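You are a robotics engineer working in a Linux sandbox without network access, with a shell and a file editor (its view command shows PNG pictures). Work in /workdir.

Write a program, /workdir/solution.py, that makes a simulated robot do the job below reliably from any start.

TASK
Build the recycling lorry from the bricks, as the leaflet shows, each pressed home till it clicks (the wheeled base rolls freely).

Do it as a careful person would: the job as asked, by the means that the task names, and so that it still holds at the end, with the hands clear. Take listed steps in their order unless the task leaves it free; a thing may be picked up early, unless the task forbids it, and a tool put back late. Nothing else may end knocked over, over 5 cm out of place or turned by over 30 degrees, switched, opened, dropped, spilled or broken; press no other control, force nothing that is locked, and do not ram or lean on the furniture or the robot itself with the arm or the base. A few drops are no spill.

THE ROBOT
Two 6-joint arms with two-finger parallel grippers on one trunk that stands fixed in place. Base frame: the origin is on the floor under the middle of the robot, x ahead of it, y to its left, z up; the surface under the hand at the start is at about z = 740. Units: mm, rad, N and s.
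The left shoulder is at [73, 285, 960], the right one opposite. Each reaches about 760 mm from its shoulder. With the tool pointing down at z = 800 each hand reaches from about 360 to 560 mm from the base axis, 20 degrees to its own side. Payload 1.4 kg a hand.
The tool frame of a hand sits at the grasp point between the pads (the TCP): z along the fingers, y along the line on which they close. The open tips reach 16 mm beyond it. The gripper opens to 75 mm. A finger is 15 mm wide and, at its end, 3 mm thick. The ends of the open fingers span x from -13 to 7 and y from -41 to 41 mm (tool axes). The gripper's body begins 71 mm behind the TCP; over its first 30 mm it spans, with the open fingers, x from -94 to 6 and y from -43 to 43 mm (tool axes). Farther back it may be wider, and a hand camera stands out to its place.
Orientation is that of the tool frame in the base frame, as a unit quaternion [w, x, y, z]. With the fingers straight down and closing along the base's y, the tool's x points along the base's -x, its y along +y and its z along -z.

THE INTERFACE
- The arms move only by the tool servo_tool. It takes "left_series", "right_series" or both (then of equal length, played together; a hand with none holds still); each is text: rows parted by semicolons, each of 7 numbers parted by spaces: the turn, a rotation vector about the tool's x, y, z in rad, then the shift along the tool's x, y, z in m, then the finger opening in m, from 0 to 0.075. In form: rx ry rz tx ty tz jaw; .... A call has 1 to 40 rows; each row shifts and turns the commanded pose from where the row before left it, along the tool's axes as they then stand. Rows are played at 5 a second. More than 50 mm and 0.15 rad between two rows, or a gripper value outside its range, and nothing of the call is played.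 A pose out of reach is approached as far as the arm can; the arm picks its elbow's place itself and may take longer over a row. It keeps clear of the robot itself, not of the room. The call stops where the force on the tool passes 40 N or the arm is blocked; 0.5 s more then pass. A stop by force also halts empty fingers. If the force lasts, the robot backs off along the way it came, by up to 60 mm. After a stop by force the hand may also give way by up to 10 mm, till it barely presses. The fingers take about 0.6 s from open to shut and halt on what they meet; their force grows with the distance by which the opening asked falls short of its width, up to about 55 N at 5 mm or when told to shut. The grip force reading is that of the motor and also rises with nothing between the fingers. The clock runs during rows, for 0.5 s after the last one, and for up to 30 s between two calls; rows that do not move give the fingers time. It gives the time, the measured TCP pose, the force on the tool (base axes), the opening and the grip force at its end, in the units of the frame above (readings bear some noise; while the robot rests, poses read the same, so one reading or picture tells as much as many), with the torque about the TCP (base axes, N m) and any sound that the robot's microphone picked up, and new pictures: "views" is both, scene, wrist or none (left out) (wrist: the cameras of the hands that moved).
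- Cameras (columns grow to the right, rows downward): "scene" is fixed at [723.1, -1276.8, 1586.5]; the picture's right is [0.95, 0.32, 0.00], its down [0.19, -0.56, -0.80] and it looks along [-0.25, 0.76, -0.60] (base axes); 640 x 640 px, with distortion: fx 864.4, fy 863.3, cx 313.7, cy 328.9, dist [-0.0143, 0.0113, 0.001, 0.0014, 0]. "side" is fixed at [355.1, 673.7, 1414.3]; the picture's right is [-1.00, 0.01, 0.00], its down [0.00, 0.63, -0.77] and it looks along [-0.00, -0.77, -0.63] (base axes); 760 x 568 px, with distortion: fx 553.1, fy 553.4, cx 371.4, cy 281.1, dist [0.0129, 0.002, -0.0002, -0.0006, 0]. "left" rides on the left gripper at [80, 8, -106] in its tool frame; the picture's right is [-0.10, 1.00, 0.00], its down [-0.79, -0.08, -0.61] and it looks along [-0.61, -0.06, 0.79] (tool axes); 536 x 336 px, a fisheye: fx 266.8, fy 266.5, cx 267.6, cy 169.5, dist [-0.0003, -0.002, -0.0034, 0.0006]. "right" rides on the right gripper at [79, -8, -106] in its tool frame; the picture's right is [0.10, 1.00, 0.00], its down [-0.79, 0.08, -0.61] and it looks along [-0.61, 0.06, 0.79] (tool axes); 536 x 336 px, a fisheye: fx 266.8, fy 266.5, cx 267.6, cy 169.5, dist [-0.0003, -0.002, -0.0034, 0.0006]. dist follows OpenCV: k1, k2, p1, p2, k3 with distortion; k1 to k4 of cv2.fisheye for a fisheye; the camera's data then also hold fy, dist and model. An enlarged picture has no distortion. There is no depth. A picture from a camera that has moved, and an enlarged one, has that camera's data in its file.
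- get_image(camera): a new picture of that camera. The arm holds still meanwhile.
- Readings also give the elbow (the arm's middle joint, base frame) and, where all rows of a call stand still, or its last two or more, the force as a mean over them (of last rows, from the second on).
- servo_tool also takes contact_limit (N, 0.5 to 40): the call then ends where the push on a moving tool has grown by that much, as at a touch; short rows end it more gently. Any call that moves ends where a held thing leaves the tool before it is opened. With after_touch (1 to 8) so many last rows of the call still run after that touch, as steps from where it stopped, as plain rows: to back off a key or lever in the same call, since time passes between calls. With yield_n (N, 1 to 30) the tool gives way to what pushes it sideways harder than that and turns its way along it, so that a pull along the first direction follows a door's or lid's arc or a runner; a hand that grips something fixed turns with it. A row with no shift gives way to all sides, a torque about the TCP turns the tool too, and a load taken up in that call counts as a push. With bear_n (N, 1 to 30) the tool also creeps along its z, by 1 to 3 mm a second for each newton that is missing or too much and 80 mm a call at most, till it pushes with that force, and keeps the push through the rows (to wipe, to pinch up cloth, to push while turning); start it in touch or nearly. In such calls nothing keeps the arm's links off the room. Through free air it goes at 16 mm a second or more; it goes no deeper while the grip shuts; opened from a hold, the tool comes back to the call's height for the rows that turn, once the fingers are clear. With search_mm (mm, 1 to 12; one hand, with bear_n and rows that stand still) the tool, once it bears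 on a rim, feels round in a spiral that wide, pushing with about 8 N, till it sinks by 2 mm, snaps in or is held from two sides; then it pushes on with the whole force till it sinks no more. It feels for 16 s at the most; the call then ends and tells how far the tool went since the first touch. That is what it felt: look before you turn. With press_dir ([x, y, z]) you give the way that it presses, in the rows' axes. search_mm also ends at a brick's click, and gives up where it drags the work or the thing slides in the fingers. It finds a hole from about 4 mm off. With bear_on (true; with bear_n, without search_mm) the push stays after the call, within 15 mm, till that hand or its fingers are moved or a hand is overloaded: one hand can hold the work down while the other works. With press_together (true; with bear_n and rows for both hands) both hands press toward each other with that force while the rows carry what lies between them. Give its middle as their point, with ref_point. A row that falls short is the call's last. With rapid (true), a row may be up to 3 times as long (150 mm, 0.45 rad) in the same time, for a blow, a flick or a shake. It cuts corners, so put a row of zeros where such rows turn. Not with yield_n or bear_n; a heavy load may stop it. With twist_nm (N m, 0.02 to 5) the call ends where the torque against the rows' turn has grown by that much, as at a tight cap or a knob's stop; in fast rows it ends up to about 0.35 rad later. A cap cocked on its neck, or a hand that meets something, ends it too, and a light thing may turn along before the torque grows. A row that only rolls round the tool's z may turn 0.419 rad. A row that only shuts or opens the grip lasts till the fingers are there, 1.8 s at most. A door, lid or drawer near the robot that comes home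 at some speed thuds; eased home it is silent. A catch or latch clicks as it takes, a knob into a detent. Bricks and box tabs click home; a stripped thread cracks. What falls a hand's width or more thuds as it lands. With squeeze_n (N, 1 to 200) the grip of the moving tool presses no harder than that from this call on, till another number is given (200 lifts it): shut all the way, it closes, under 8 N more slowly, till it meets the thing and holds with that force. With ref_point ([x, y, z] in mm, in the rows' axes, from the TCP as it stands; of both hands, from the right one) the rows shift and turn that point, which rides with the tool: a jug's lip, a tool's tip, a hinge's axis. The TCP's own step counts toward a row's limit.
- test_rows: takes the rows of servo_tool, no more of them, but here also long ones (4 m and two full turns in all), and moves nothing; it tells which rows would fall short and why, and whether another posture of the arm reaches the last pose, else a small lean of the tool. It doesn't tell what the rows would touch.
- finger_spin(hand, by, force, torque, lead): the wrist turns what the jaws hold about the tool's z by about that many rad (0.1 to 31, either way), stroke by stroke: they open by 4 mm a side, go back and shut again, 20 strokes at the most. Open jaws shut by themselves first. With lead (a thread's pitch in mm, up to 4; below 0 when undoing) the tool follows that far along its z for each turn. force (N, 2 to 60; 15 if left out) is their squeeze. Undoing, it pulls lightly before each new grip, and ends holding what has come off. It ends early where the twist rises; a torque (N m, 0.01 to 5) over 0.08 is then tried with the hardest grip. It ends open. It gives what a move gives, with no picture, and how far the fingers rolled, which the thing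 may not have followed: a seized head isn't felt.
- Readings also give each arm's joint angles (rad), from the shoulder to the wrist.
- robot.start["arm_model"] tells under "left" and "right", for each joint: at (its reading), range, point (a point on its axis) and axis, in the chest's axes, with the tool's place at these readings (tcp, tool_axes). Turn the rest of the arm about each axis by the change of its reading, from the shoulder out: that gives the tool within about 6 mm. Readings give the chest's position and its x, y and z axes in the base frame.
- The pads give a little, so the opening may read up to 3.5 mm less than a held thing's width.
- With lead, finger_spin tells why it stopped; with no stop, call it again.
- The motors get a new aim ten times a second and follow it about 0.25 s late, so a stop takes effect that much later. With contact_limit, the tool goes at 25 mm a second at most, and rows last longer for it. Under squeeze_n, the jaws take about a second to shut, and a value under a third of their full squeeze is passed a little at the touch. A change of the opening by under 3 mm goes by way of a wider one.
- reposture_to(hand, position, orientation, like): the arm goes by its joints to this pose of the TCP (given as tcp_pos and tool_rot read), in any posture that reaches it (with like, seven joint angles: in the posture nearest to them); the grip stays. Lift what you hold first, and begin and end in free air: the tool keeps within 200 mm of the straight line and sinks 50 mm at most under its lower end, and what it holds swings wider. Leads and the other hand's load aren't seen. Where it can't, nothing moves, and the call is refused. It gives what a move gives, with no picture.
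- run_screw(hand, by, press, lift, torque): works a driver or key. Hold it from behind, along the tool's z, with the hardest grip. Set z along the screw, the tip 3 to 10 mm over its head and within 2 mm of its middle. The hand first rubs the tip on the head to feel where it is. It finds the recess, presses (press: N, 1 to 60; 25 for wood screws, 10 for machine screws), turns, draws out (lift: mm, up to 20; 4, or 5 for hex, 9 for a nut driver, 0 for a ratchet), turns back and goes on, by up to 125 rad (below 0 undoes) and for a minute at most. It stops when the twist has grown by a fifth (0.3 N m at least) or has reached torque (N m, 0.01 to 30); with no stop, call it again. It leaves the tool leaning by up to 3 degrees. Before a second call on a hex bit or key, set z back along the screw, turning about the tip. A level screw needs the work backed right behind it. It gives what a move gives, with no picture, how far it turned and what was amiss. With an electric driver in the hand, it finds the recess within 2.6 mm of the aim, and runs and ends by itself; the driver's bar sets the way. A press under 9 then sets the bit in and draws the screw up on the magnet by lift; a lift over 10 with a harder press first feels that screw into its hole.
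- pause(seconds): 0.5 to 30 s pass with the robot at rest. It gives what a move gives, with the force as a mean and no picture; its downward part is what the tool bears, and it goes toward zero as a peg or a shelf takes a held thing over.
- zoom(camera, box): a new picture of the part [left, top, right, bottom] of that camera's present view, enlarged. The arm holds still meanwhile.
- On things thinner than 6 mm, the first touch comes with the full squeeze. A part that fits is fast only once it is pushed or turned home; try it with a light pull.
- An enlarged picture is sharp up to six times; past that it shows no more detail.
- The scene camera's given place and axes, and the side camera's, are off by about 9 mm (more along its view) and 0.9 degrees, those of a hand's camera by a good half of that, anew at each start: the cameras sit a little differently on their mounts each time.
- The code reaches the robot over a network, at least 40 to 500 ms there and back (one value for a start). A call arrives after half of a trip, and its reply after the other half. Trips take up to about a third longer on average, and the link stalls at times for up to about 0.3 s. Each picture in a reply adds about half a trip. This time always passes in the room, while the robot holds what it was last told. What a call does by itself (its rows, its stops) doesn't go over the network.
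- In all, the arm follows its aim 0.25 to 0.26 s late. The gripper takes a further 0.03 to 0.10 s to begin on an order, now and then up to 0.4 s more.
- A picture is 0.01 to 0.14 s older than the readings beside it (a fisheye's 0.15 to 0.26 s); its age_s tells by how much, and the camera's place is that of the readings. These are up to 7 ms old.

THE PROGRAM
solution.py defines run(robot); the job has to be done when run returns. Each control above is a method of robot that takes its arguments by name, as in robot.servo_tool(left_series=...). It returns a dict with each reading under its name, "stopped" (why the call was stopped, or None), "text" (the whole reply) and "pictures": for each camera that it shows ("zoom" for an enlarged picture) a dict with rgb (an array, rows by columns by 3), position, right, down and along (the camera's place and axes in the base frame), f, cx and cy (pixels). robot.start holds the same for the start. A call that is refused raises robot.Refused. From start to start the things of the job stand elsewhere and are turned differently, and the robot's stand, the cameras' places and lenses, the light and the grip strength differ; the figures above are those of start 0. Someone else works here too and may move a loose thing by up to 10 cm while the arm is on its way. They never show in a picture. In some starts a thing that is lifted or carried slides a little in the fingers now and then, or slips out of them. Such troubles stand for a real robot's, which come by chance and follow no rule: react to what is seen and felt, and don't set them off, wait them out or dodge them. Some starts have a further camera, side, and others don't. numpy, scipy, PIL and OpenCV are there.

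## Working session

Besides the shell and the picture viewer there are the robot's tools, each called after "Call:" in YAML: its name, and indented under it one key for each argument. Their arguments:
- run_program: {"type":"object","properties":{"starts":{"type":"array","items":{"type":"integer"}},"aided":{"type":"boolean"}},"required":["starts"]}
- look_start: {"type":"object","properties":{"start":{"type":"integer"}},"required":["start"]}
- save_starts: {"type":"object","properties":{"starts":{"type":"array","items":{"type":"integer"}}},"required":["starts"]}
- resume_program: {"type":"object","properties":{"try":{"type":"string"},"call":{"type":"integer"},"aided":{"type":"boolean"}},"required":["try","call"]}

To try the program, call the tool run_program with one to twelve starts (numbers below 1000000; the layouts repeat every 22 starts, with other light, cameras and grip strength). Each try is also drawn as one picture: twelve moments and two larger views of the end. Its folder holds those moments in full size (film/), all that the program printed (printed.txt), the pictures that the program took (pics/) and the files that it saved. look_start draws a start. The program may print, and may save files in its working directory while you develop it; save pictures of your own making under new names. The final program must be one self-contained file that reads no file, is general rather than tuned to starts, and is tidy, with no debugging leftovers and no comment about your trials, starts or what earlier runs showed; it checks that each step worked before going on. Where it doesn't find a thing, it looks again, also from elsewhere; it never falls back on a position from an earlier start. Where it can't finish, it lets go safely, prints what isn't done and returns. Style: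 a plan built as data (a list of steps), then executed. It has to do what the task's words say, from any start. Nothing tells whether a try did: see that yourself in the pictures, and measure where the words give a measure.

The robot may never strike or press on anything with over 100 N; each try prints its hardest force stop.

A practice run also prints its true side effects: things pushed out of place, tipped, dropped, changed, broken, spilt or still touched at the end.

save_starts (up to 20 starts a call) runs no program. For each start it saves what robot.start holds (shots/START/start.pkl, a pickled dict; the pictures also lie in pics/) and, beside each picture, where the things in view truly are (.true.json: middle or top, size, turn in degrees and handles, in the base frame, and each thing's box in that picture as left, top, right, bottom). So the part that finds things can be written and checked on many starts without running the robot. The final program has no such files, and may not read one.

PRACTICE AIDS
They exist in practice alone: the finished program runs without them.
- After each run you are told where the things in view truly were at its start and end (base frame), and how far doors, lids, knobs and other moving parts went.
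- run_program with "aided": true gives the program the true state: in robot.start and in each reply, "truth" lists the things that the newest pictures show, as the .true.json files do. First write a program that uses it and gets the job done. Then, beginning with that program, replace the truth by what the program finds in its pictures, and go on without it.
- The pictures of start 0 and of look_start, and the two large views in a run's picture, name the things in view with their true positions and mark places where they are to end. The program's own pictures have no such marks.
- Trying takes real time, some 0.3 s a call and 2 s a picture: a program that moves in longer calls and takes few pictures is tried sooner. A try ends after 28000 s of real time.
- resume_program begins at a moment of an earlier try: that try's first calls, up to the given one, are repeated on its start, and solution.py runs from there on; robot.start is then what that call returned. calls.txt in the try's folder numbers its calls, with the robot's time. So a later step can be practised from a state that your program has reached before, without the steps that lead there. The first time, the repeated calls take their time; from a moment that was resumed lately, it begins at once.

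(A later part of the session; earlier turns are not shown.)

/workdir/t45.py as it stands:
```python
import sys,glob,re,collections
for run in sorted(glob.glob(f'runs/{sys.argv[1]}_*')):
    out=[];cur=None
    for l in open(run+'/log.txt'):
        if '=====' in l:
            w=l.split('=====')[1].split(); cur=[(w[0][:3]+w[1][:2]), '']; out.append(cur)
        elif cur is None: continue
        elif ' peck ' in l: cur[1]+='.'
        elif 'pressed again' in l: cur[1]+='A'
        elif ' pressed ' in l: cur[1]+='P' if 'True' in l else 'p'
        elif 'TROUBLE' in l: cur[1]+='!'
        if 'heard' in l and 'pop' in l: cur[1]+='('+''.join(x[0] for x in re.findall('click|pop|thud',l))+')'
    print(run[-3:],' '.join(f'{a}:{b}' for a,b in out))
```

```bash
cd /workdir; python t45.py 030; for s in 134 136 137 139 140 143 144 147 148 149 151 152; do echo "== $s"; grep -E "TROUBLE|seating|Traceback|Error" runs/030_start$s/log.txt | sed 's/^\[[0-9]*\] *//' | sort | uniq -c | sort -rn | head -8; done
```

```text
134 grebr:.P redbr:....p.P yelbr:..P blubr:.P whibr:...P blabr:.P grebr:....P redbr:.p..p.P yelbr:..p.P blubr:..p.P ligbl:.P orasl:.P greti:.p...p.p..pP greti:....pP greti:...p....pp greti:!!.p.P whipl:.pp.P oraba:.ppppp!!!!!!!!!!!!!!!!
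136 grebr:......P redbr:.p.P yelbr:.pp.P blubr:.P whibr:..p..pp.P blabr:.P grebr:..pp redbr:.pp.P yelbr:..P blubr:.P ligbl:...pp orasl:!!!!!!!!!!!!!!!!
137 grebr:..P redbr:..P yelbr:!.P blubr:.p.pp.P whibr:....pP blabr:..P grebr:.p.pP redbr:.pp.p.P yelbr:.pP blubr:.P ligbl:...pP orasl:
139 grebr:..pp.P redbr:..pP yelbr:...pP blubr:...P whibr:!.P blabr:!!...p.P grebr:.P redbr:..P yelbr:.p.pP blubr:..P ligbl:.p.P orasl:..P greti:.pp...pp.p.pP greti:..p.....P greti:.pP greti:.pP whipl:.p.....pP oraba:...p..pP
140 grebr:...pp...pP redbr:....P yelbr:....P blubr:..P whibr:....pp..pp..P blabr:.P grebr:.p..p.pp.P redbr:.p...p.P yelbr:..P blubr:.p.p.P ligbl:.pP orasl:..pP greti:...p.p.pP greti:..p....P greti:..pp greti:.P whipl:.P oraba:.pp(pt)!!!!!!!!!!!!!!!
143 grebr:..pp...P redbr:.p..P yelbr:.P blubr:.P whibr:..P blabr:..P grebr:....P redbr:.P yelbr:..P blubr:.P ligbl:.pP orasl:.p.P greti:..pP greti:.pP greti:.P greti:.P whipl:.P oraba:.p.pP(pc)
144 grebr:......pp.P redbr:.p.pp yelbr:.p(cp)p blubr:!!!!!!!!!!!!!!!!
147 
148 grebr:....pP redbr:.pp.P yelbr:.pP blubr:.p.pP whibr:!...P blabr:.P grebr:.pP redbr:.pP yelbr:.P blubr:..pP ligbl:..pp.pP orasl:..P greti:.P greti:......pp.pP greti:!.P greti:.P whipl:.p..p.p...p.pP oraba:..............................!..............................!..............................!..............................!..!.!...!.!!..............................!
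149 grebr:.P redbr:.p..P yelbr:.pp.P blubr:.P whibr:.P blabr:.P grebr:..pP redbr:.pP yelbr:.P blubr:.P ligbl:..P orasl:..P greti:.P greti:..........pP greti:!!.P greti:!.P whipl:.pP oraba:.ppP
151 grebr:....P redbr:.p.....pp yelbr:.pp.P blubr:.P whibr:...P blabr:.pP grebr:..P redbr:.pP yelbr:....pp..pP blubr:.P ligbl:.p.p..P orasl:...P greti:.....pp...pP greti:.P greti:....P greti:.pp.P whipl:.pp...P oraba:.ppppp!!!....P
152 
== 134
     11 TROUBLE the orange bar is not in the hand as it should be
      4 TROUBLE no way was found to take the orange bar
      1 seating the grey tile has slid too far in the fingers
      1 TROUBLE the orange bar is not where it was
      1 TROUBLE the grey tile has slid too far in the fingers
      1 TROUBLE the fingers did not close on the part
== 136
     11 TROUBLE the orange slope is not where it was
      5 TROUBLE the orange slope is not in the hand as it should be
== 137
      1 TROUBLE the yellow brick is not where it was
== 139
      2 TROUBLE the black brick is not in the hand as it should be
      1 TROUBLE the white brick is not in the hand as it should be
== 140
     15 TROUBLE the dark grey base is not where it was
      1 seating the lorry is not where it was
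== 143
== 144
     15 TROUBLE the blue brick is nowhere to be seen
      1 TROUBLE the blue brick is not where it was
== 147
     12 TROUBLE the dark grey base is not in the hand as it should be
== 148
      5 seating the orange bar has slid too far in the fingers
      5 seating the orange bar does not find its studs
      5 TROUBLE the orange bar has slid too far in the fingers
      5 TROUBLE the orange bar does not find its studs
      1 seating the grey tile has slid too far in the fingers
      1 TROUBLE the white brick is not where it was
      1 TROUBLE the grey tile has slid too far in the fingers
== 149
      2 TROUBLE the grip has to be planned anew
      1 TROUBLE the grey tile is not in the hand as it should be
== 151
      2 TROUBLE the orange bar is not in the hand as it should be
      1 TROUBLE the orange bar is not where it was
== 152
      3 TROUBLE not found: black brick
```

```bash
cd /workdir; cat src/k_handle.py src/i_plan.py
```

```text
# ------------------------------------------------------------------ taking things up and putting them down

def turned_about(vector, thing):
    """A turn about a thing's middle, in its own frame."""
    middle = pose(Z * SIZES[thing.shape][2] / 2)
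    return middle @ pose(axes=turn(vector)) @ inverse(middle)


def squared(thing, held):
    """The nearest pose in the tool's frame in which a thing lies flat between the pads."""
    axis = held[:3, abs(held[1, :3]).argmax()]
    axes = turn(np.cross(axis * np.sign(axis[1]), Y)) @ held[:3, :3]
    return pose(middle_of(thing.shape, held) * [1, 0, 1], axes) @ pose(-Z * SIZES[thing.shape][2] / 2)


def find_held(view, thing, held, settled=True):
    """A held thing's pose in the camera's frame; it may have slid or swung between the fingers."""
    tool, body, closing = inverse(view.arm.eye), thing.body, abs(held[1, :3]) > 0.7
    best = view.fit(body, tool @ held, 0.4, (tool @ held, [0.2] * 3 + [0.3 * DEG] * 3)) if settled else (None, 0.0)
    best = (*best, best[1] + 0.07)
    pads = (tool @ squared(thing, held), np.r_[np.where(closing, 0.3, 10), np.where(closing, 1, 0.5 * DEG)])
    enough = 0.42 if thing.colour == 'black' else 0.6
    for angles, search, handicap in (((0,), 4, 0.0), ((0, -7, 7), 8, 0.04), (range(-42, 43, 6), 18, 0.1)):
        guesses = [tool @ pose(TIP, turn(Y * angle * DEG)) @ pose(-TIP) @ squared(thing, held) for angle in angles]
        seen, score = view.find(body, guesses, search, 1.2 + 0.8 * (search > 4), pads, 1 + search // 4)
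        if abs(difference(pads[0], seen)[:3] @ closing) < 4:
            best = max(best, (seen, score, score - handicap), key=lambda fit: fit[2])
        if best[1] > enough:
            break
    if best[2] < 0.42:
        show(view, [(thing.body, seen)], f'not held {score:.2f}')  #DBG
        raise Trouble(f'{thing} is not in the hand as it should be')
    return best[:2]


class Handler:
    """Takes, carries and puts down things with either hand."""

    def __init__(self, world, scout):
        self.world, self.scout = world, scout
        self.taken = None  # the thing last taken, its pose in the tool's frame and the tool's pose then

    def view(self, arm, thing, margin):
        """A picture of a thing, in which what stands before it is marked."""
        view, camera = arm.look(thing.middle, max(SIZES[thing.shape]) * 0.6 + margin), arm.camera
        ray = np.linspace(thing.middle, camera[:3, 3], 20)
        view.screens += [(other.body.moved(inverse(camera) @ other.frame), 1.0) for other in self.world.things
                         if other is not thing and box_gap(ray, other.boxes()[0]).min() < 100]
        view.screens.append((PLINTH_BODY.moved(inverse(camera)), 1.0))
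        return view

    def sight(self, arm, thing, search):
        """Looks at a thing afresh, within so many mm of where it should be and then farther."""
        for search in (search, 30, 110) if thing.load else (search, 30):
            view = self.view(arm, thing, search + 6)
            guess = inverse(arm.camera) @ thing.frame
            step = (2.5 if thing.shape == 'base' else 5) * DEG
            turns = np.arange(-(search // 10), search // 10 + 1) * step * (1 + (search > 30))
            guesses = [guess @ turned_about(thing.frame[2, :3] * angle, thing) for angle in turns]
            if thing.shape != 'base':
                seen, score = view.find(thing.body, guesses, search, tries=3)
                score *= (colour_costs(view, thing.shape, seen)[:, thing.misfits.argmin()] < 20).any()
            else:
                guess = guess if search < 30 else view.find(thing.body, guesses, search)[0]
                seen, score = best_slot(view, thing, view.track(thing.body, guess, (7.5, 8, 3, 3 * DEG))[0], 25)
            show(view, [(thing.body, seen)], f'sight {score:.2f}'); note('  sight', search, round(score, 2), sd(difference(thing.frame, arm.camera @ seen)))  #DBG
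            if score > (0.62 if 6 < search < 30 else 0.5):
                break
        else:
            thing.lost = True
            raise Trouble(f'{thing} is not where it was')
        change = difference(thing.frame, arm.camera @ seen)
        first = not any(sighting[0] is arm for sighting in thing.sightings[-1:])
        if length(change[:3]) > (25 if first else 7) or length(change[3:]) > (0.12 if first else 0.07):
            self.world.moved(thing, arm.camera @ seen)
        thing.sighted(view, seen)
        if len(thing.sightings) > 1 and length(change[:3]) > 5:
            self.world.calibrate((6, 3, 1))
        thing.frame, thing.lost = arm.camera @ seen, False
        return change

    def watch(self, arm, thing):
        """Corrects the pose of a thing that lies between the fingers, if enough of it shows."""
        view, guess = self.view(arm, thing, 11), inverse(arm.camera) @ thing.frame
        if thing.shape == 'base':
            seen, score = view.track(thing.body, guess, (6, 6, 2, 2 * DEG))
        else:
            up = abs(thing.frame[2, :3]) > 0.7
            seen, score = view.find(thing.body, [guess], 5, 1.5,
                                    (guess, np.r_[np.where(up, 0.6, 4), np.where(up, 2, 0.5) * DEG]), 3)
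        show(view, [(thing.body, seen)], f'watch {score:.2f}'); note('  watch', round(score, 2), sd(difference(guess, seen)))  #DBG
        if score > 0.52 and abs((arm.camera @ seen - thing.frame)[2, 3]) < 3:
            thing.frame = arm.camera @ seen

    def rise(self, arm, height):
        heights = [*np.arange(3, min(height, 22), 5), (height + 20) / 2, height, height]
        swings = 1.0 * (np.array(heights) < 21)
        arm.play(arm.swaying([shifted(arm.aimed, Z * z) for z in heights], swings))

    def descend(self, thing, grip):
        """Lowers the open fingers on both sides of a thing; beside a thin one they touch the ground."""
        arm, size = grip.arm, thing.resting()[1]
        thin, offset, opening = size[2] < 10, np.zeros(3), grip.opening
        touching = thin and tilt_of(thing.frame) < 4 * DEG
        for height in (HOVER, 9, 9, 9):
            tool = shifted(thing.frame @ grip.tool, -offset)
            aims = [arm.solve(shifted(tool, Z * height))[0]] * 2 * (height < HOVER)
            arm.play(aims + (arm.landing if touching else arm.easing)(tool, height), opening)
            self.watch(arm, thing)
            miss = apply(arm.tool, TIP) - apply(thing.frame @ grip.tool, TIP)
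            note('  at grip', miss, 'force', arm.force)  #DBG
            if length(miss[:2]) < 2.5 and -2 < miss[2] < (3.0 if touching else 1.6 if thin else 2.2):
                return
            if thin and miss[2] > 1.5 and length(miss[:2]) < 3:
                opening = grip.width + 6
            offset = np.clip(offset + 0.6 * miss * [1, 1, not touching], [-6, -6, -3], [6, 6, 3])
        if abs(miss @ arm.tool[:3, 0]) > 7 or miss[2] > (4.0 if thin else 6.0):
            raise Trouble('the fingers did not get down beside the part')

    def take(self, thing, grip):
        """Takes a thing up; gives its pose in the tool's frame."""
        arm, hover = grip.arm, shifted(thing.frame @ grip.tool, Z * HOVER)
        self.scout.engage(arm)
        thing.tried.append(grip.tool)
        arm.play(way(self.world, arm, hover), grip.opening)
        for _ in range(4):
            if arm.trims < 2:
                arm.play(arm.easing(hover))
                arm.trim()
        if not self.world.hidden(thing, arm.camera[:3, 3]):
            change = self.sight(arm, thing, 14)
            if length(change[:3]) > 16 or length(change[3:]) > 0.15:
                thing.tried = thing.tried[:-1]
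                raise Trouble('the grip has to be planned anew')
            thing.tried = thing.tried or [grip.tool]
        self.descend(thing, grip)
        held = squared(thing, inverse(arm.tool) @ thing.frame)
        self.taken = (thing, inverse(arm.tool) @ thing.frame, arm.tool)
        arm.play([arm.aim], 0)
        if not grip.width - 5 < arm.opening < grip.width + 5:
            raise Trouble('the fingers did not close on the part')
        self.rise(arm, 25)
        view = arm.look(middle_of(thing.shape, arm.tool @ held), max(SIZES[thing.shape]) * 0.6 + 14)
        seen, score = find_held(view, thing, held, False)
        show(view, [(thing.body, seen)], f'held {score:.2f}'); note('  held', round(score, 2), sd(difference(held, arm.eye @ seen)), 'opening', arm.opening)  #DBG
        return arm.eye @ seen

    def put(self, arm, thing, held, targets, costs):
        """Puts a held thing down at the best of the targets."""
        opening = arm.opening + 11
        costs = costs.copy()
        for _ in range(6):
            cost, tool, target = releases(self.world, arm, thing, held, opening, targets, costs)
            if tool is None:
                raise Trouble('there is no place to put the part down')
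            if arm.allows([arm.solve(shifted(tool, Z * 35))[0], arm.solve(tool)[0]]):
                break
            costs[length(targets[:, :3, 3] - target[:3, 3]) < 30] += 10
        note('  put', round(cost, 1), fmt(target))  #DBG
        self.set_down(arm, thing, held, tool, target)

    def set_down(self, arm, thing, held, tool, target):
        """Carries a held thing till the tool has this pose, and lets go of it."""
        arm.play(way(self.world, arm, shifted(tool, Z * 35), apply(held, CORNERS * SIZES[thing.shape]), [thing]))
        arm.play(arm.easing(shifted(tool, -Z * 1.0), 35))
        self.world.moved(thing, target)
        arm.play([arm.aim], arm.opening + 11)
        self.rise(arm, 45)

    def free(self, arm):
        """Puts what the shut hand holds back where it was taken, or notes that it has fallen out."""
        thing, held, tool = self.taken
        arm.play([arm.aim] * 4)
        if arm.opening > 8:
            self.rise(arm, 22)
            self.set_down(arm, thing, held, tool, tool @ held)
        else:
            self.world.moved(thing, flat(*(arm.tool @ held)[:2, 3], BOARD, yaw_of(arm.tool @ held)))
            thing.lost = True
            self.rise(arm, 40)
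            arm.play([arm.aim], WIDE)

    def shift(self, thing, targets, costs, limit=np.inf):
        """Moves a thing to the best of the targets, if there is a way that costs less than the limit."""
        options = [option for arm in self.world.arms for option in varied(grips(self.world, arm, thing, False))]
        if not thing.upright:
            options = [g for g in options if abs(g.tool[2, 1]) < 0.3 and (g.tool[2, 2] < -0.3 or thing.frame[2, 2] < -0.6)]
        options.sort(key=lambda option: option.cost)
        plans = []
        while options or plans:
            while options and options[0].cost < min([limit] + [plan[0] - 0.5 for plan in plans]):
                option = options.pop(0)
                cost = releases(self.world, option.arm, thing, inverse(option.tool), option.width + 10, targets, costs)[0]
                plans.append((option.cost + cost + np.random.uniform(0, 0.5), option))
            plans.sort(key=lambda plan: plan[0])
            if not plans or plans[0][0] >= limit:
                break
            cost, option = plans.pop(0)
            if self.reaches(thing, option):
                note(' shift with', option.arm.side, round(option.cost, 1), round(cost, 1), 'width', option.width, option.opening, 'tool z', option.tool[:3, 2])  #DBG
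                self.put(option.arm, thing, self.take(thing, option), targets, costs)
                return True
            note('  unreached', option.arm.side, round(cost, 1), fmt(thing.frame @ option.tool))  #DBG
        return False

    def reaches(self, thing, grip):
        self.scout.engage(grip.arm)
        tool = thing.frame @ grip.tool
        return grip.arm.allows(grip.arm.solve(np.array([shifted(tool, Z * HOVER), tool]))[0])


# ------------------------------------------------------------------ choosing grips, spots and ways

HOVER = 45.0  # how far above its grip the hand stops to look
LEANS = (-35, -24, -12, 0, 12, 24, 35, 45, 52, 58, 64, 70)  # degrees from a part's own upright


def awkwardness(world, arm, tools, opening, without=(), limit=10.0):
    """For each pose of the tool a cost: for joints near their ends and for things near the hand."""
    angles, room = arm.solve(tools)
    clearance = arm.clearance(angles)
    cost = (np.maximum(0.3 - room, 0) / 0.15) ** 2 + (np.maximum(16 - clearance, 0) / 7) ** 2
    cost[(room < 0.04) | (clearance < -2) | (cost > limit)] = np.inf
    possible, hand = np.flatnonzero(np.isfinite(cost)), hand_points(opening)
    for batch in np.array_split(possible, len(possible) // 200 + 1):
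        points = carried(tools[batch], hand)
        gap = world.gap(points, without)
        sunk = world.sunk(points - np.outer(8 * (hand[:, 2] < -45), Z)).max(axis=1)
        cost[batch] += (np.maximum(5 - gap, 0) / 2.5) ** 2 + np.maximum(sunk - 0.8, 0) ** 2
    return cost


def grip(size, quarter=0, lean=12 * DEG, roll=0.0, along=0.0):
    """The tool's pose for holding a box of this size, and the width that lies between the fingers."""
    width, height = size[1 - quarter % 2], size[2]
    tip = 0.0 if height < 10 else min(5.0, height - 13) if height < 30 else height - 13
    tip = max(tip - 0.5 * width * abs(np.sin(roll)), (0.5 * width + 8) * abs(np.sin(roll)))
    along += 0.7 * (lean - 16 * DEG) * min(height - tip, 14)
    tool = hand_pose([along, 0, tip + 3.7 * abs(np.sin(lean))], 0, lean, roll)
    return flat(0, 0, 0, quarter * np.pi / 2) @ tool, width


class Grip:
    """One way to take hold of a thing; `tool` is in the thing's own frame."""

    def __init__(self, arm, tool, width, opening, cost):
        self.arm, self.tool, self.width, self.opening, self.cost = arm, tool, width, opening, cost


def same_spots(tool, other):
    """Whether two poses of the tool put the fingertips down at much the same spots."""
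    return abs(tool[:3, 1] @ other[:3, 1]) > 0.9 and length(apply(tool, TIP) - apply(other, TIP)) < 6


def grips(world, arm, thing, building):
    """The ways in which an arm can take a thing, the best first; fewer will do for building."""
    frame, size = thing.resting()
    if building:
        choices = itertools.product((0, 2), (12, 4, 20, 26), (0,), (0,))
    elif thing.shape == 'base':
        choices = itertools.product((0, 2), (0, 12, 25, 35, 45), (0, -8, 8, -16, 16, -24, 24), (0, -45, 45))
    else:
        choices = itertools.product(range(4), LEANS, (0, -10, 10, -18, 18), (0, -7, 7))
    tools, widths, costs = [], [], []
    for quarter, lean, roll, along in choices:
        tool, width = grip(size, quarter, lean * DEG, roll * DEG, along)
        if abs(along) < size[quarter % 2] / 2 - 6 and (width + 8) * np.sin(abs(roll) * DEG) < size[2] - 5:
            tools.append(tool)
            widths.append(width)
            failures = sum(same_spots(frame @ tool, thing.frame @ old) for old in thing.tried)
            costs.append(((lean - 12) / (12 if building else 35)) ** 2 + abs(roll) / 6
                         + 0.5 * (along != 0) + 2 * failures)
    tools, widths, found = frame @ np.array(tools), np.array(widths), []
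    eyes = (tools @ arm.eye)[:, :3, 3]
    costs = costs + 3.0 * world.hidden(thing, eyes + Z * HOVER) + 0.7 * world.hidden(thing, eyes)
    for width, (slack, price) in itertools.product(set(widths), ((16, 0.0), (9, 0.5))):
        chosen = np.flatnonzero(widths == width)
        total = awkwardness(world, arm, tools[chosen], width + slack, [thing]) + np.take(costs, chosen) + price
        found += [Grip(arm, inverse(thing.frame) @ tools[k], width, width + slack, cost)
                  for k, cost in zip(chosen, total) if cost < 25]
    return sorted(found, key=lambda found: found.cost)


def varied(options):
    """The grips without those that are much like a better one."""
    kept = []
    for option in options:
        if all(np.trace(option.tool[:3, :3].T @ other.tool[:3, :3]) < 1 + 2 * np.cos(11 * DEG)
               or length(option.tool[:3, 3] - other.tool[:3, 3]) > 12 for other in kept):
            kept.append(option)
    return kept[:50]


def spots(world, shape, without, spacing, yaws):
    """Level poses on the mat, and the room that a thing of this shape has about it at each."""
    half = np.array([96, TRACK / 2] if shape == 'base' else [20, 20])
    outline = np.array([(x, y, 5) for x in np.linspace(-half[0], half[0], 3 + int(half[0]) // 12)
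                        for y in (-half[1], 0, half[1])])
    frames = np.array([flat(x, y, BOARD, yaw) for x in np.arange(world.near, world.far, spacing)
                       for y in np.arange(-600, 200, spacing) if np.hypot(x - 60, abs(y) - 300) < 600
                       for yaw in yaws])
    frames = frames[world.on_mat(carried(frames, outline)).min(axis=1) > 8]
    batches = np.array_split(frames, len(frames) // 1000 + 1)
    return frames, np.concatenate([world.gap(carried(batch, outline), without) for batch in batches])


def berth_box(frame):
    return (*frame[:2, 3], yaw_of(frame), SIZES['base'][0] / 2, TRACK / 2, BOARD)


def stages(world, builder, thing, berth):
    """Poses at which a part may be put down for the builder to take, with their costs, the best first."""
    frames, room = spots(world, thing.shape, [thing], 18, [0.0])
    room = np.minimum(room, side_gap(frames[:, :3, 3], berth_box(berth)) - 35)
    reach = length(frames[:, :2, 3] - builder.chain.foot[:2])
    keep = (room > 12) & (reach < 570)
    turns = np.array([flat(0, 0, 0, yaw) for yaw in np.arange(12) * np.pi / 6])
    frames = (frames[keep, None] @ turns).reshape(-1, 4, 4)
    room, reach = np.repeat(room[keep], 12), np.repeat(reach[keep], 12)
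    direct = np.min([awkwardness(world, builder, frames @ grip(SIZES[thing.shape], quarter)[0], 64, [thing], 3)
                     for quarter in (0, 2)], axis=0)
    cost = np.minimum(direct, 4 + np.maximum(reach - 450, 0) / 40) + ((40 - room) / 20) ** 2
    order = np.argsort(cost)
    return frames[order], cost[order]


def berths(world, builder):
    """Poses at which the lorry may be built, with their costs, the best first."""
    base = world.base
    spares = [t for t in world.things if t.colour in SPARE_COLOURS]
    frames, room = spots(world, 'base', [base], 15, np.arange(-6, 7) * 8 * DEG + np.pi / 2)
    if tilt_of(base.frame) < 1.5 * DEG and world.on_mat(base.corners).min() > 12:
        here = flat(*base.frame[:2, 3], BOARD, yaw_of(base.frame))
        frames, room = np.r_[[here], frames], np.r_[40, room]
        room[0] = 40 + 1e-3
    spoke = frames[:, :2, 3] - builder.chain.foot[:2]
    skew = np.arcsin(np.clip((unit(spoke) * frames[:, :2, 0]).sum(axis=1), -1, 1))
    cost = (((length(spoke) - 365) / 50) ** 2 + (skew / 0.3) ** 2 + (spoke[:, 1] / 200) ** 2
            + (np.maximum(40 - room, 0) / 25) ** 2 + 2.0 * (room < 15) - 1.5 * (room > 40))
    for spare in spares:
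        local = abs((spare.middle - frames[:, :3, 3])[:, None] @ frames[:, :3, :2])[:, 0]
        cost[(local < [96 + 45, TRACK / 2 + 45]).all(axis=1)] = np.inf
    order = np.argsort(cost)[:300]
    frames, cost = frames[order], cost[order]
    tools = np.array([flat(x, 0, z) @ grip(SIZES['brick'], quarter)[0]
                      for x in (-80, 80) for z in (32, 140) for quarter in (0, 2)])
    room = builder.solve((frames[:, None] @ tools).reshape(-1, 4, 4))[1].reshape(len(frames), -1)
    cost = cost + (np.maximum(0.25 - room, 0) ** 2).mean(axis=1) / 0.1 ** 2
    order = np.argsort(cost)
    return frames[order], cost[order]


def releases(world, arm, thing, held, opening, targets, costs):
    """The best way to put a held thing down at one of the targets: cost, tool and target.

    It may be let go with a slant, from which it settles; one that lies on its head goes on its side."""
    size, corners = SIZES[thing.shape], CORNERS * SIZES[thing.shape]
    stance = np.eye(4)
    if held[2, 2] > 0.6:
        stance = pose(Z * size[0] / 2, turn(Y * np.pi / 2 * np.sign(held[2, 0]))) @ pose(-Z * size[2] / 2)
    closing, best = (stance @ inverse(held))[:3, 1], (np.inf, None, None)
    for slant in (0,) if thing.shape == 'base' else (0, -9, 9, -18, 18, -26, 26):
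        frame = pose(axes=turn(closing * slant * DEG)) @ stance
        tips = apply(frame @ inverse(held), hand_points(arm.opening)[:8])
        frame = shifted(frame, -Z * min(apply(frame, corners)[:, 2].min(), tips[:, 2].min()))
        tools = targets @ frame @ inverse(held)
        room = arm.solve(tools)[1]
        total = costs + (slant / 12) ** 2 + (np.maximum(0.3 - room, 0) / 0.15) ** 2
        chosen = np.argsort(np.where(room > 0.04, total, np.inf))[:40]
        total = costs[chosen] + (slant / 12) ** 2 + awkwardness(world, arm, tools[chosen], opening, [thing])
        if len(chosen) and total.min() < best[0]:
            k = chosen[total.argmin()]
            best = (total.min(), tools[k], targets[k] @ stance)
    return best


def way(world, arm, goal, load=None, without=()):
    """Joint aims from the arm's aim to a goal, passing over all things and short of the leaflet."""
    points = hand_points(max(arm.opening, 60)) if load is None else np.r_[hand_points(60), load]
    tools = np.array(arm.swing(arm.aimed, goal))
    if length(goal[:2, 3] - arm.aimed[:2, 3]) < 15 and len(tools) < 3:
        return list(arm.solve(tools[1:])[0])
    lift = world.lift(carried(tools, points), without)
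    lift = np.array([(lift - 5 * np.maximum(abs(np.arange(len(lift)) - k) - 1, 0)).max() for k in range(len(lift))])
    tools[:, 2, 3] += lift
    tools[1:-1, 0, 3] -= np.maximum(world.beyond(carried(tools, points)).max(axis=1) + 10, 0)[1:-1]
    aims = list(arm.solve(tools)[0])
    return aims[:1] * (2 * (lift[0] > 3)) + aims[1:] + aims[-1:] * int(lift[-1] > 3) + [arm.solve(goal)[0]]
```

```bash
cd /workdir; cat src/h_world.py src/j_survey.py
```

```text
# ------------------------------------------------------------------ the things and where they lie

ERROR_SPREAD = np.r_[8, 5, 5, 0.01, 0.025, 0.012, [0.02] * 6, [0.002] * 6, [0.005] * 3]


class Thing:
    """A part or the base, with the sightings of it since it last moved."""

    def __init__(self, shape, frame):
        self.shape, self.frame, self.body = shape, frame, SHAPES[shape]
        self.sightings, self.weight = [], 0.0
        self.misfits = np.where(np.isin(NAMES, PALETTES[shape]), 0.0, np.inf)  # of each colour
        self.seat = None  # its pose on the base, once it has been let go there
        self.load = []  # for the base: the parts on it
        self.tried = []  # the poses of the tool, in its own frame, at which a grip has failed
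        self.mishaps = 0  # how often it has been taken to the lorry in vain from where it lies
        self.lost = False

    def __str__(self):
        return f'the {self.colour} {self.shape}'

    @property
    def middle(self):
        return middle_of(self.shape, self.frame)

    @property
    def corners(self):
        return apply(self.frame, CORNERS * SIZES[self.shape])

    @property
    def upright(self):
        return self.frame[2, 2] > 0.8

    @property
    def colour(self):
        return NAMES[self.misfits.argmin()]

    @property
    def doubtful(self):
        """Whether another colour would explain the pictures nearly as well."""
        return np.diff(np.sort(self.misfits)[:2])[0] < 3

    def tops(self):
        """For the base: the topmost part in each of its places."""
        return list({part.seat[0, 3] // (2 * PITCH): part for part in self.load}.values())

    def resting(self):
        """A frame under its middle whose z is the thing's most upward axis, and its sizes in that."""
        up = self.frame[2, :3]
        z = np.eye(3)[abs(up).argmax()] * np.sign(up[abs(up).argmax()])
        y = Z if z[1] else Y
        axes = np.c_[np.cross(y, z), y, z]
        size = abs(axes.T) @ SIZES[self.shape]
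        return pose(self.middle, self.frame[:3, :3] @ axes) @ pose(-Z * size[2] / 2), size

    def boxes(self):
        """Upright boxes that hold it."""
        frame, size = self.resting()
        yaw, studs = yaw_of(frame), STUD_HEIGHT * (self.shape != 'tile')
        grow = abs(frame[:2, 2] @ frame[:2, :2]) * size[2] / 2 + studs * (not self.upright) * X[:2]
        boxes = [(*self.middle[:2], yaw, *(size[:2] / 2 + grow), self.corners[:, 2].max() + studs * self.upright)]
        if self.shape == 'base':
            for end in (-1, 1):
                x, y, top = apply(frame, [end * 80, 0, BASE_DECK])
                boxes.append((x, y, yaw, 18, TRACK / 2, top))
        for part in self.load:
            boxes += Thing(part.shape, self.frame @ part.seat).boxes()
        return boxes

    def like(self, frame):
        """Of the two ways round that look the same, the one nearer to this thing's pose."""
        flipped = self.shape != 'slope' and frame[:3, 1] @ self.frame[:3, 1] < 0
        return frame @ HALF_TURN if flipped else frame

    def sighted(self, view, seen):
        camera = view.arm.camera_of(view)
        seen = inverse(camera) @ self.like(camera @ seen)
        ray = seen[:3, :3].T @ unit(seen[:3, 3])
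        vague = length(seen[:3, 3]) / 300 * (1.6 if self.shape in ('tile', 'bar') else 1.0)
        weight = np.eye(6) / (0.007 + 0.007 * vague) ** 2
        weight[:3, :3] = np.linalg.inv(np.eye(3) * 1.4 ** 2 + np.outer(ray, ray) * (1.5 * vague ** 2) ** 2)
        self.sightings.append((view.arm, view.angles, view.strain, seen, weight))


def error_slopes(arm, angles, strain, frame):
    """How a pose that the camera sees shifts and turns, along its own axes, with each error."""
    tool, points, axes = arm.chain.links(angles + arm.errors[6:12] + arm.errors[12:18] * strain)
    base = arm.base
    tool, points, axes = base @ tool, apply(base, points), axes @ base[:3, :3].T
    points = np.r_[[arm.chain.foot] * 3, points, points, [apply(tool, TIP)] * 3]
    axes = np.r_[np.eye(3), axes, axes * strain[:, None], tool[:3, :3].T]
    twists = np.r_[np.eye(3, 6), np.c_[np.cross(axes, frame[:3, 3] - points), axes]]
    return np.r_[frame[:3, :3].T @ twists[:, :3].T, frame[:3, :3].T @ twists[:, 3:].T]


def calibrate(arms, things, doubts):
    """Sets the arms' errors and the things' poses so that all sightings agree.

    Most things lie flat on the board; doubts say, round by round, how far off they may seem."""
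    columns = {arm: slice(21 * k, 21 * k + 21) for k, arm in enumerate(arms)}
    for doubt in doubts:
        normal = np.diag(np.tile(1 / ERROR_SPREAD ** 2, len(arms)))
        push = -normal @ np.concatenate([arm.errors for arm in arms])
        blocks = []
        for thing in things:
            own, cross, pull = np.eye(6) * 1e-6, np.zeros((len(push), 6)), np.zeros(6)
            for arm, angles, strain, seen, weight in thing.sightings:
                frame = arm.tool_at(angles, strain) @ arm.eye @ seen
                miss, slopes = difference(thing.frame, frame), error_slopes(arm, angles, strain, frame)
                weight = weight / (1 + miss @ weight @ miss / (12 * doubt ** 2))
                normal[columns[arm], columns[arm]] += slopes.T @ weight @ slopes
                push[columns[arm]] -= slopes.T @ weight @ miss
                cross[columns[arm]] -= slopes.T @ weight
                own += weight
                pull += weight @ miss
            up = thing.frame[2, :3]
            if up[2] > 0.9 and thing.sightings:
                miss = np.array([thing.frame[2, 3] - BOARD, -up[1], up[0]])
                spread = np.array([1.3, 0.012, 0.012]) * doubt
                stiffness = 9 / spread ** 2 / (1 + ((miss / spread) ** 2).sum() / 3) ** 2
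                own[2:5, 2:5] += np.diag(stiffness)
                pull[2:5] += stiffness * miss * [-1, 1, 1]
            own = np.linalg.inv(own)
            normal -= cross @ own @ cross.T
            push -= cross @ own @ pull
            blocks.append((own, cross, pull))
        step = np.linalg.solve(normal, push)
        for arm in arms:
            arm.errors = arm.errors + step[columns[arm]]
        for thing, (own, cross, pull) in zip(things, blocks):
            thing.frame = nudged(thing.frame, own @ (pull - cross.T @ step))


class World:
    """What is known of the things, and of the board with its green mat."""

    def __init__(self, arms):
        self.arms = arms
        self.things, self.former, self.overviews = [], [], []
        self.mat = None  # a box
        self.near, self.far = 200.0, 460.0  # the mat's ends along x; cautious till it is seen

    @property
    def base(self):
        return max((t for t in self.things if t.shape == 'base'), key=lambda t: t.weight, default=None)

    def calibrate(self, doubts=(1,)):
        calibrate(self.arms, [thing for thing in self.things + self.former if thing.sightings], doubts)

    def moved(self, thing, frame):
        """Keeps a thing's old sightings for the calibration, and puts it elsewhere."""
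        if len(thing.sightings) > 1:
            self.former.append(Thing(thing.shape, thing.frame))
            self.former[-1].sightings = thing.sightings
        thing.frame, thing.sightings, thing.tried = frame, [], []

    def join(self, part):
        """Makes a part one with the lorry."""
        self.base.load.append(part)
        self.base.body = self.base.body.topped(part.body.moved(part.seat))
        self.things.remove(part)

    def add(self, view, shape, seen, weight, misfits):
        """Takes in a sighting, as of a known thing if one like it lies there."""
        frame = view.arm.camera_of(view) @ seen
        gate = 20 if view.arm.errors.any() else 45
        alike = [t for t in self.things if t.shape == shape and length(t.frame[:3, 3] - frame[:3, 3]) < gate
                 and length(difference(t.frame, t.like(frame))[3:]) < 0.17]
        thing = min(alike, key=lambda t: length(t.frame[:3, 3] - frame[:3, 3]), default=None)
        if thing is None:
            thing = Thing(shape, frame)
            self.things.append(thing)
        thing.sighted(view, seen)
        thing.misfits += misfits
        thing.weight += weight

    def likely(self):
        """The things that lie on the ground, without those that overlap a better founded one."""
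        kept = []
        for thing in sorted(self.things, key=lambda t: (t is not self.base, -t.weight)):
            place = np.r_[thing.middle[:2], TABLE]
            if (TABLE - 7 < thing.corners[:, 2].min() < BOARD + 6 and place[0] < self.far + 25
                    and all(box_gap(place, other.boxes()[0]) > 3 for other in kept)
                    and (thing.shape != 'base' or thing is self.base)):
                kept.append(thing)
        return kept

    def find_mat(self):
        """Finds the mat as the dull green patch in all overviews."""
        green = seen = 0
        for overview in self.overviews:
            rgb, valid = overview.from_above(*AREA, BOARD, 1)
            red, middle, blue = (rgb + 1.0).transpose(2, 0, 1)
            excess = 1 - (red + blue) / (2 * middle)
            green += valid & (excess > 0.09) & (excess < 0.4) & (abs(red - blue) < 0.35 * middle) & (middle > 45)
            seen += valid
        mask = cv2.morphologyEx((green > 0.45 * seen).astype(np.uint8), cv2.MORPH_OPEN, np.ones((5, 5)))
        count, labels, stats, _ = cv2.connectedComponentsWithStats(mask)
        large = [k for k in range(1, count) if stats[k, cv2.CC_STAT_AREA] > 150]
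        if large:
            cells = np.argwhere(np.isin(labels, large))[:, ::-1] * 4 + AREA[0] + 1.5
            (x, y), size, yaw = cv2.minAreaRect(cells.astype(np.float32))
            size = size if abs(wrap(yaw, 180)) < 45 else size[::-1]
            self.mat = (x, y, wrap(yaw, 90) * DEG, size[0] / 2, size[1] / 2, BOARD)
            self.near, self.far = cells[:, 0].min(), max(cells[:, 0].max(), 460.0)

    # ---- room to move

    def on_mat(self, points):
        """How far inside the mat's edge points lie, seen from above."""
        return -side_gap(points, self.mat)

    def sunk(self, points):
        """How deep points lie in the table or the board, whose edge is known to some mm only."""
        x, y, yaw, half_x, half_y, top = self.mat
        board = (x - 14 * np.cos(yaw), y - 14 * np.sin(yaw), yaw, half_x + 18, half_y + 4, top)
        inward = np.minimum(0.35 * (8 - side_gap(points, board)), 3.8)
        return np.maximum(TABLE - points[..., 2], np.minimum(BOARD - points[..., 2], inward))

    def beyond(self, points):
        """How far points reach toward the leaflet, which leans back behind the board."""
        return points[..., 0] - (self.far + 25 + 0.5 * (points[..., 2] - TABLE))

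    def obstacles(self, without=()):
        """The boxes of the things, and that of the bins which stand left of the robot."""
        bins = (self.near - 350, 740, 0, 300, 300, 910)
        return [bins] + [box for thing in self.things if thing not in without for box in thing.boxes()]

    def gap(self, points, without=()):
        """For each set of points (the last axis but one) its least distance from anything, up to 40 mm."""
        gap = np.minimum(-0.9 * self.beyond(points), 40)
        for box in self.obstacles(without):
            close = (points[..., 2] < box[5] + 40) & (abs(points[..., 1] - box[1]) < max(box[3:5]) * 1.5 + 40)
            gap[close] = np.minimum(gap[close], box_gap(points[close], box))
        return gap.min(axis=-1)

    def hidden(self, thing, eyes):
        """For places of a camera: whether the plinth or another thing hides the top of this one."""
        top = np.r_[thing.middle[:2], thing.corners[:, 2].max()]
        rays = np.linspace(top, eyes, 24, axis=-2)
        return np.minimum(self.gap(rays, [thing]), box_gap(rays, PLINTH).min(axis=-1)) < 0

    def lift(self, points, without=(), margin=28.0):
        """For each set of points how far it must rise to pass over everything near it."""
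        floor = np.full(points.shape[:-1], BOARD)
        for box in [PLINTH] + self.obstacles(without):
            floor = np.where(side_gap(points, box) < 25, np.maximum(floor, box[5]), floor)
        return np.maximum(floor + margin - points[..., 2], 0).max(axis=-1)


# ------------------------------------------------------------------ looking over the table

CELLS = np.array([(x, y, BOARD + 11) for x in range(190, 720, 20) for y in range(-720, 440, 20)], float)


class Scout:
    """Finds the things with the hand cameras."""

    def __init__(self, world):
        self.world = world
        self.working = None
        self.vantages = []  # arm, tool and the cells that it shows
        self.visited = []  # the places of the tool from which it has looked
        self.base_hint = None

    def park(self, arm):
        goal = hand_pose([290, 330, 965], 0.2) if arm.side == 'left' else hand_pose([240, -480, 965], -0.7)
        arm.play(way(self.world, arm, goal))

    def engage(self, arm):
        """Gives the room over the table to this arm."""
        if self.working is not arm:
            for other in self.world.arms:
                if other is not arm:
                    self.park(other)
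            self.working = arm

    def prepare(self, arm):
        """Finds how the camera sits on the hand, and lists the poses to look from."""
        self.engage(arm)
        views = []
        for x, y in ((310, 290), (400, 220), (320, 130), (410, 310), (380, 150), (350, 330)):
            arm.play(way(self.world, arm, hand_pose([x, y if arm.sign > 0 else -y - 120, 925])), WIDE)
            views.append(arm.look_at_tips())
            if len(views) > 2 and arm.fit_tips(views):
                break
        note('sight', arm.side, len(views), arm.sight)  #DBG
        places = itertools.product(range(240, 620, 45), range(-100, 380, 60) if arm.sign > 0 else range(-660, 120, 60),
                                   (890, 960), (-45, -15, 15, 45), (0, 18))
        tools = np.array([hand_pose([x, y, z], yaw * DEG, lean * DEG) for x, y, z, yaw, lean in places])
        tools = tools[(arm.solve(tools)[1] > 0.15) & (abs(apply(inverse(pose(arm.chain.foot)), tools[:, :3, 3])[:, 1]) < 400)]
        for tool in tools:
            camera = tool @ arm.eye
            seen = apply(inverse(camera), CELLS)
            steep = unit(camera[:3, 3] - CELLS)[:, 2]
            shown = (arm.sees(seen) > 32) & (unit(seen)[:, 2] > 0.62) & (steep > 0.6) & (length(seen) < 450)
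            if camera[0, 3] > 150:
                self.vantages.append((arm, tool, (shown * np.minimum(steep / 0.8, 1) ** 2).astype(np.float16)))
        return True

    def visit(self, weights, only=None):
        """Goes to the pose that shows most of the weighted cells; gives its arm and what it shows."""
        worth = np.array([shown @ weights * (1.0 if arm is self.working else 0.6) * (only in (None, arm))
                          for arm, _, shown in self.vantages])
        for place in self.visited[-3:]:
            worth *= [1 - 0.3 * (abs(tool[:3, 3] - place).max() < 50) for _, tool, _ in self.vantages]
        for k in np.argsort(-worth)[:400]:
            arm, tool, shown = self.vantages[k]
            if worth[k] > 0 and self.world.gap(apply(tool, hand_points(WIDE))) > 22 and arm.allows([arm.solve(tool)[0]]):
                self.engage(arm)
                arm.play(way(self.world, arm, tool), WIDE)
                self.visited.append(tool[:3, 3])
                return arm, shown.astype(float)
        raise Trouble('no place is left to look from')

    def study(self, arm, stances=STANCES, enough=3, grounds=(BOARD,)):
        """Looks closely at whatever in the camera's picture may be a thing not yet seen so often."""
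        world, overview = self.world, Overview(arm)
        world.overviews = world.overviews[-29:] + [overview]
        hints = [(*hint, ground) for ground in grounds for hint in overview.hints(arm.tool[:3, 3], 400, ground)]
        hints.sort(key=lambda hint: -hint[0])
        base = [hint for hint in hints if hint[1] == 'base' and hint[0] > 0.22][:1]
        budget, eye, fresh = 18, arm.camera[:3, 3], []
        for strength, kind, place, yaw, ground in base + [hint for hint in hints if hint[1] == 'part' and hint[0] > 0.36]:
            ray = eye + np.outer(np.linspace(0.6, 1.05, 30), place - eye)
            known = [t for t in world.things if sum(seen[0] is arm for seen in t.sightings) >= enough + 2 * t.doubtful
                     or (t.shape == 'base' and kind == 'part')] if ground == BOARD else []
            if (budget == 0 or place[0] > world.far + 60 or arm.sees(apply(inverse(arm.camera), place)) < 14
                    or any(box_gap(ray, box).min() < 3 for thing in known + fresh for box in thing.boxes())):
                continue
            budget -= 1
            view = arm.look(place, 125 if kind == 'base' else 48)
            shapes = ['base'] if kind == 'base' else shapes_for(view, place)
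            weight, score, shape, seen = identify(view, place, yaw, {shape: stances[shape] for shape in shapes}, ground)
            if shape is None:
                continue
            if kind == 'base':
                self.base_hint = place
                seen, score = best_slot(view, Thing(shape, seen), seen)
            thing, costs = Thing(shape, arm.camera @ seen), colour_costs(view, shape, seen)
            thing.misfits += np.log1p(costs).sum(axis=0)
            faces = costs[:2 if score > 0.78 else 1, thing.misfits.argmin()]
            shown = np.mean(arm.sees(apply(seen, CORNERS * SIZES[shape])) > 0)
            if kind == 'base':
                good = shown == 1 and score > 0.5
            else:
                good = shown >= 0.75 and score > 0.69 and (faces < 7).any()
            if score > 0.6: note('  study', round(float(strength), 2), shape, thing.colour, round(score, 2), round(weight), shown, good, fmt(thing.frame), costs[:, thing.misfits.argmin()])  #DBG
            if good:
                world.add(view, shape, seen, max(weight, 10.0), thing.misfits)
                fresh.append(thing)
        world.calibrate((8, 4, 2, 1) if len(world.overviews) < 20 else (1,))

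    def explore(self, wanted, done, looks, only=None, **options):
        """Looks from one place after another over the wanted cells, till done() says that it will do."""
        shown = np.zeros(len(CELLS))
        for _ in range(looks):
            weights = wanted() * 0.25 ** shown
            arm, cells = self.visit(weights, only)
            note('look from', arm.side, fmt(arm.tool))  #DBG
            self.study(arm, **options)
            shown += cells
            if done(shown):
                return True
        return False

    def table(self):
        """The weights of the cells in which things may lie."""
        world = self.world
        weights = 1.0 * ((CELLS[:, 0] > world.near - 75) & (CELLS[:, 0] < world.far + 10))
        weights *= np.where((CELLS[:, 1] > -690) & (CELLS[:, 1] < 390), 1, 0.2)
        if world.base is None and self.base_hint is not None:
            weights += 8 * (length(CELLS - self.base_hint) < 110)
        return weights

    def survey(self, needs):
        """Finds all things; needs tells how many of each colour and shape there must be."""
        world = self.world

        def lacking():
            found = [(thing.colour, thing.shape) for thing in world.likely()]
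            return [kind for kind in set(needs) if found.count(kind) < needs.count(kind)]

        def done(shown):
            world.find_mat()
            unseen = self.table() @ (shown < 0.3) / self.table().sum()
            note('  lacking', lacking(), 'unseen', round(unseen, 2), 'mat', np.array(world.mat or 0))  #DBG
            spares = {thing.colour for thing in world.likely()} >= set(SPARE_COLOURS)
            return world.mat is not None and not lacking() and unseen < (0.1 if spares else 0.01)

        def about(things):
            return sum(1.0 * (length(CELLS - thing.middle) < 30) for thing in things) + 0.02 * self.table()

        def doubtful():
            return [thing for thing in world.likely() if thing.doubtful]

        self.explore(self.table, done, 34)
        for arm in world.arms:
            looks = sum(overview.arm is arm for overview in world.overviews)
            self.explore(lambda: about(world.likely()), lambda shown: False, 4 - looks, arm)
        if doubtful():
            self.explore(lambda: about(doubtful()), lambda shown: not doubtful(), 4)
        missing, world.things = lacking(), world.likely()
        world.calibrate((2, 1, 1))
        world.find_mat()
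        if missing or world.mat is None:
            raise Trouble('not found: ' + (', '.join(' '.join(kind) for kind in missing) or 'the board'))
        return True

    def seek(self, thing):
        """Finds a thing again that has been moved or dropped: near by, on top of others, or anywhere."""
        world, place, tried = self.world, thing.middle, thing.tried
        world.moved(thing, thing.frame)
        old = [t for t in world.things if t is not thing]
        fitted = [Thing(t.shape, other.frame @ t.seat) for other in old for t in other.load if str(t) == str(thing)]
        twins = fitted + [t for t in old if str(t) == str(thing)]
        stances = {**STANCES, thing.shape: FALLEN.get(thing.shape, ANY_WAY)}

        def found(shown=None):
            fresh = [t for t in world.things if t not in old and str(t) == str(thing)
                     and t.corners[:, 2].min() > TABLE - 7 and t.middle[0] < world.far + 25
                     and all(box_gap(t.middle, box) > 0 for other in old for box in other.boxes())
                     and all(length(t.middle - twin.middle) > 24 for twin in twins)]
            return max(fresh, key=lambda t: t.weight - length(t.middle - place), default=None)

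        def nearby():
            return self.table() * np.exp(-0.5 * (length(CELLS - place) / 90) ** 2)

        world.things = list(old)
        try:
            for wanted, looks, heights in ((nearby, 4, (0,)), (nearby, 3, (20, 36, 56, 76)), (self.table, 16, (0,))):
                if self.explore(wanted, found, looks, stances=stances, enough=0, grounds=BOARD + np.array(heights)):
                    break
            twin = found()
        finally:
            world.things = old + [thing]
        if twin is None:
            raise Trouble(f'{thing} is nowhere to be seen')
        thing.tried = tried if length(twin.middle - place) < 10 else []
        thing.frame, thing.sightings, thing.lost = thing.like(twin.frame), [], False
```

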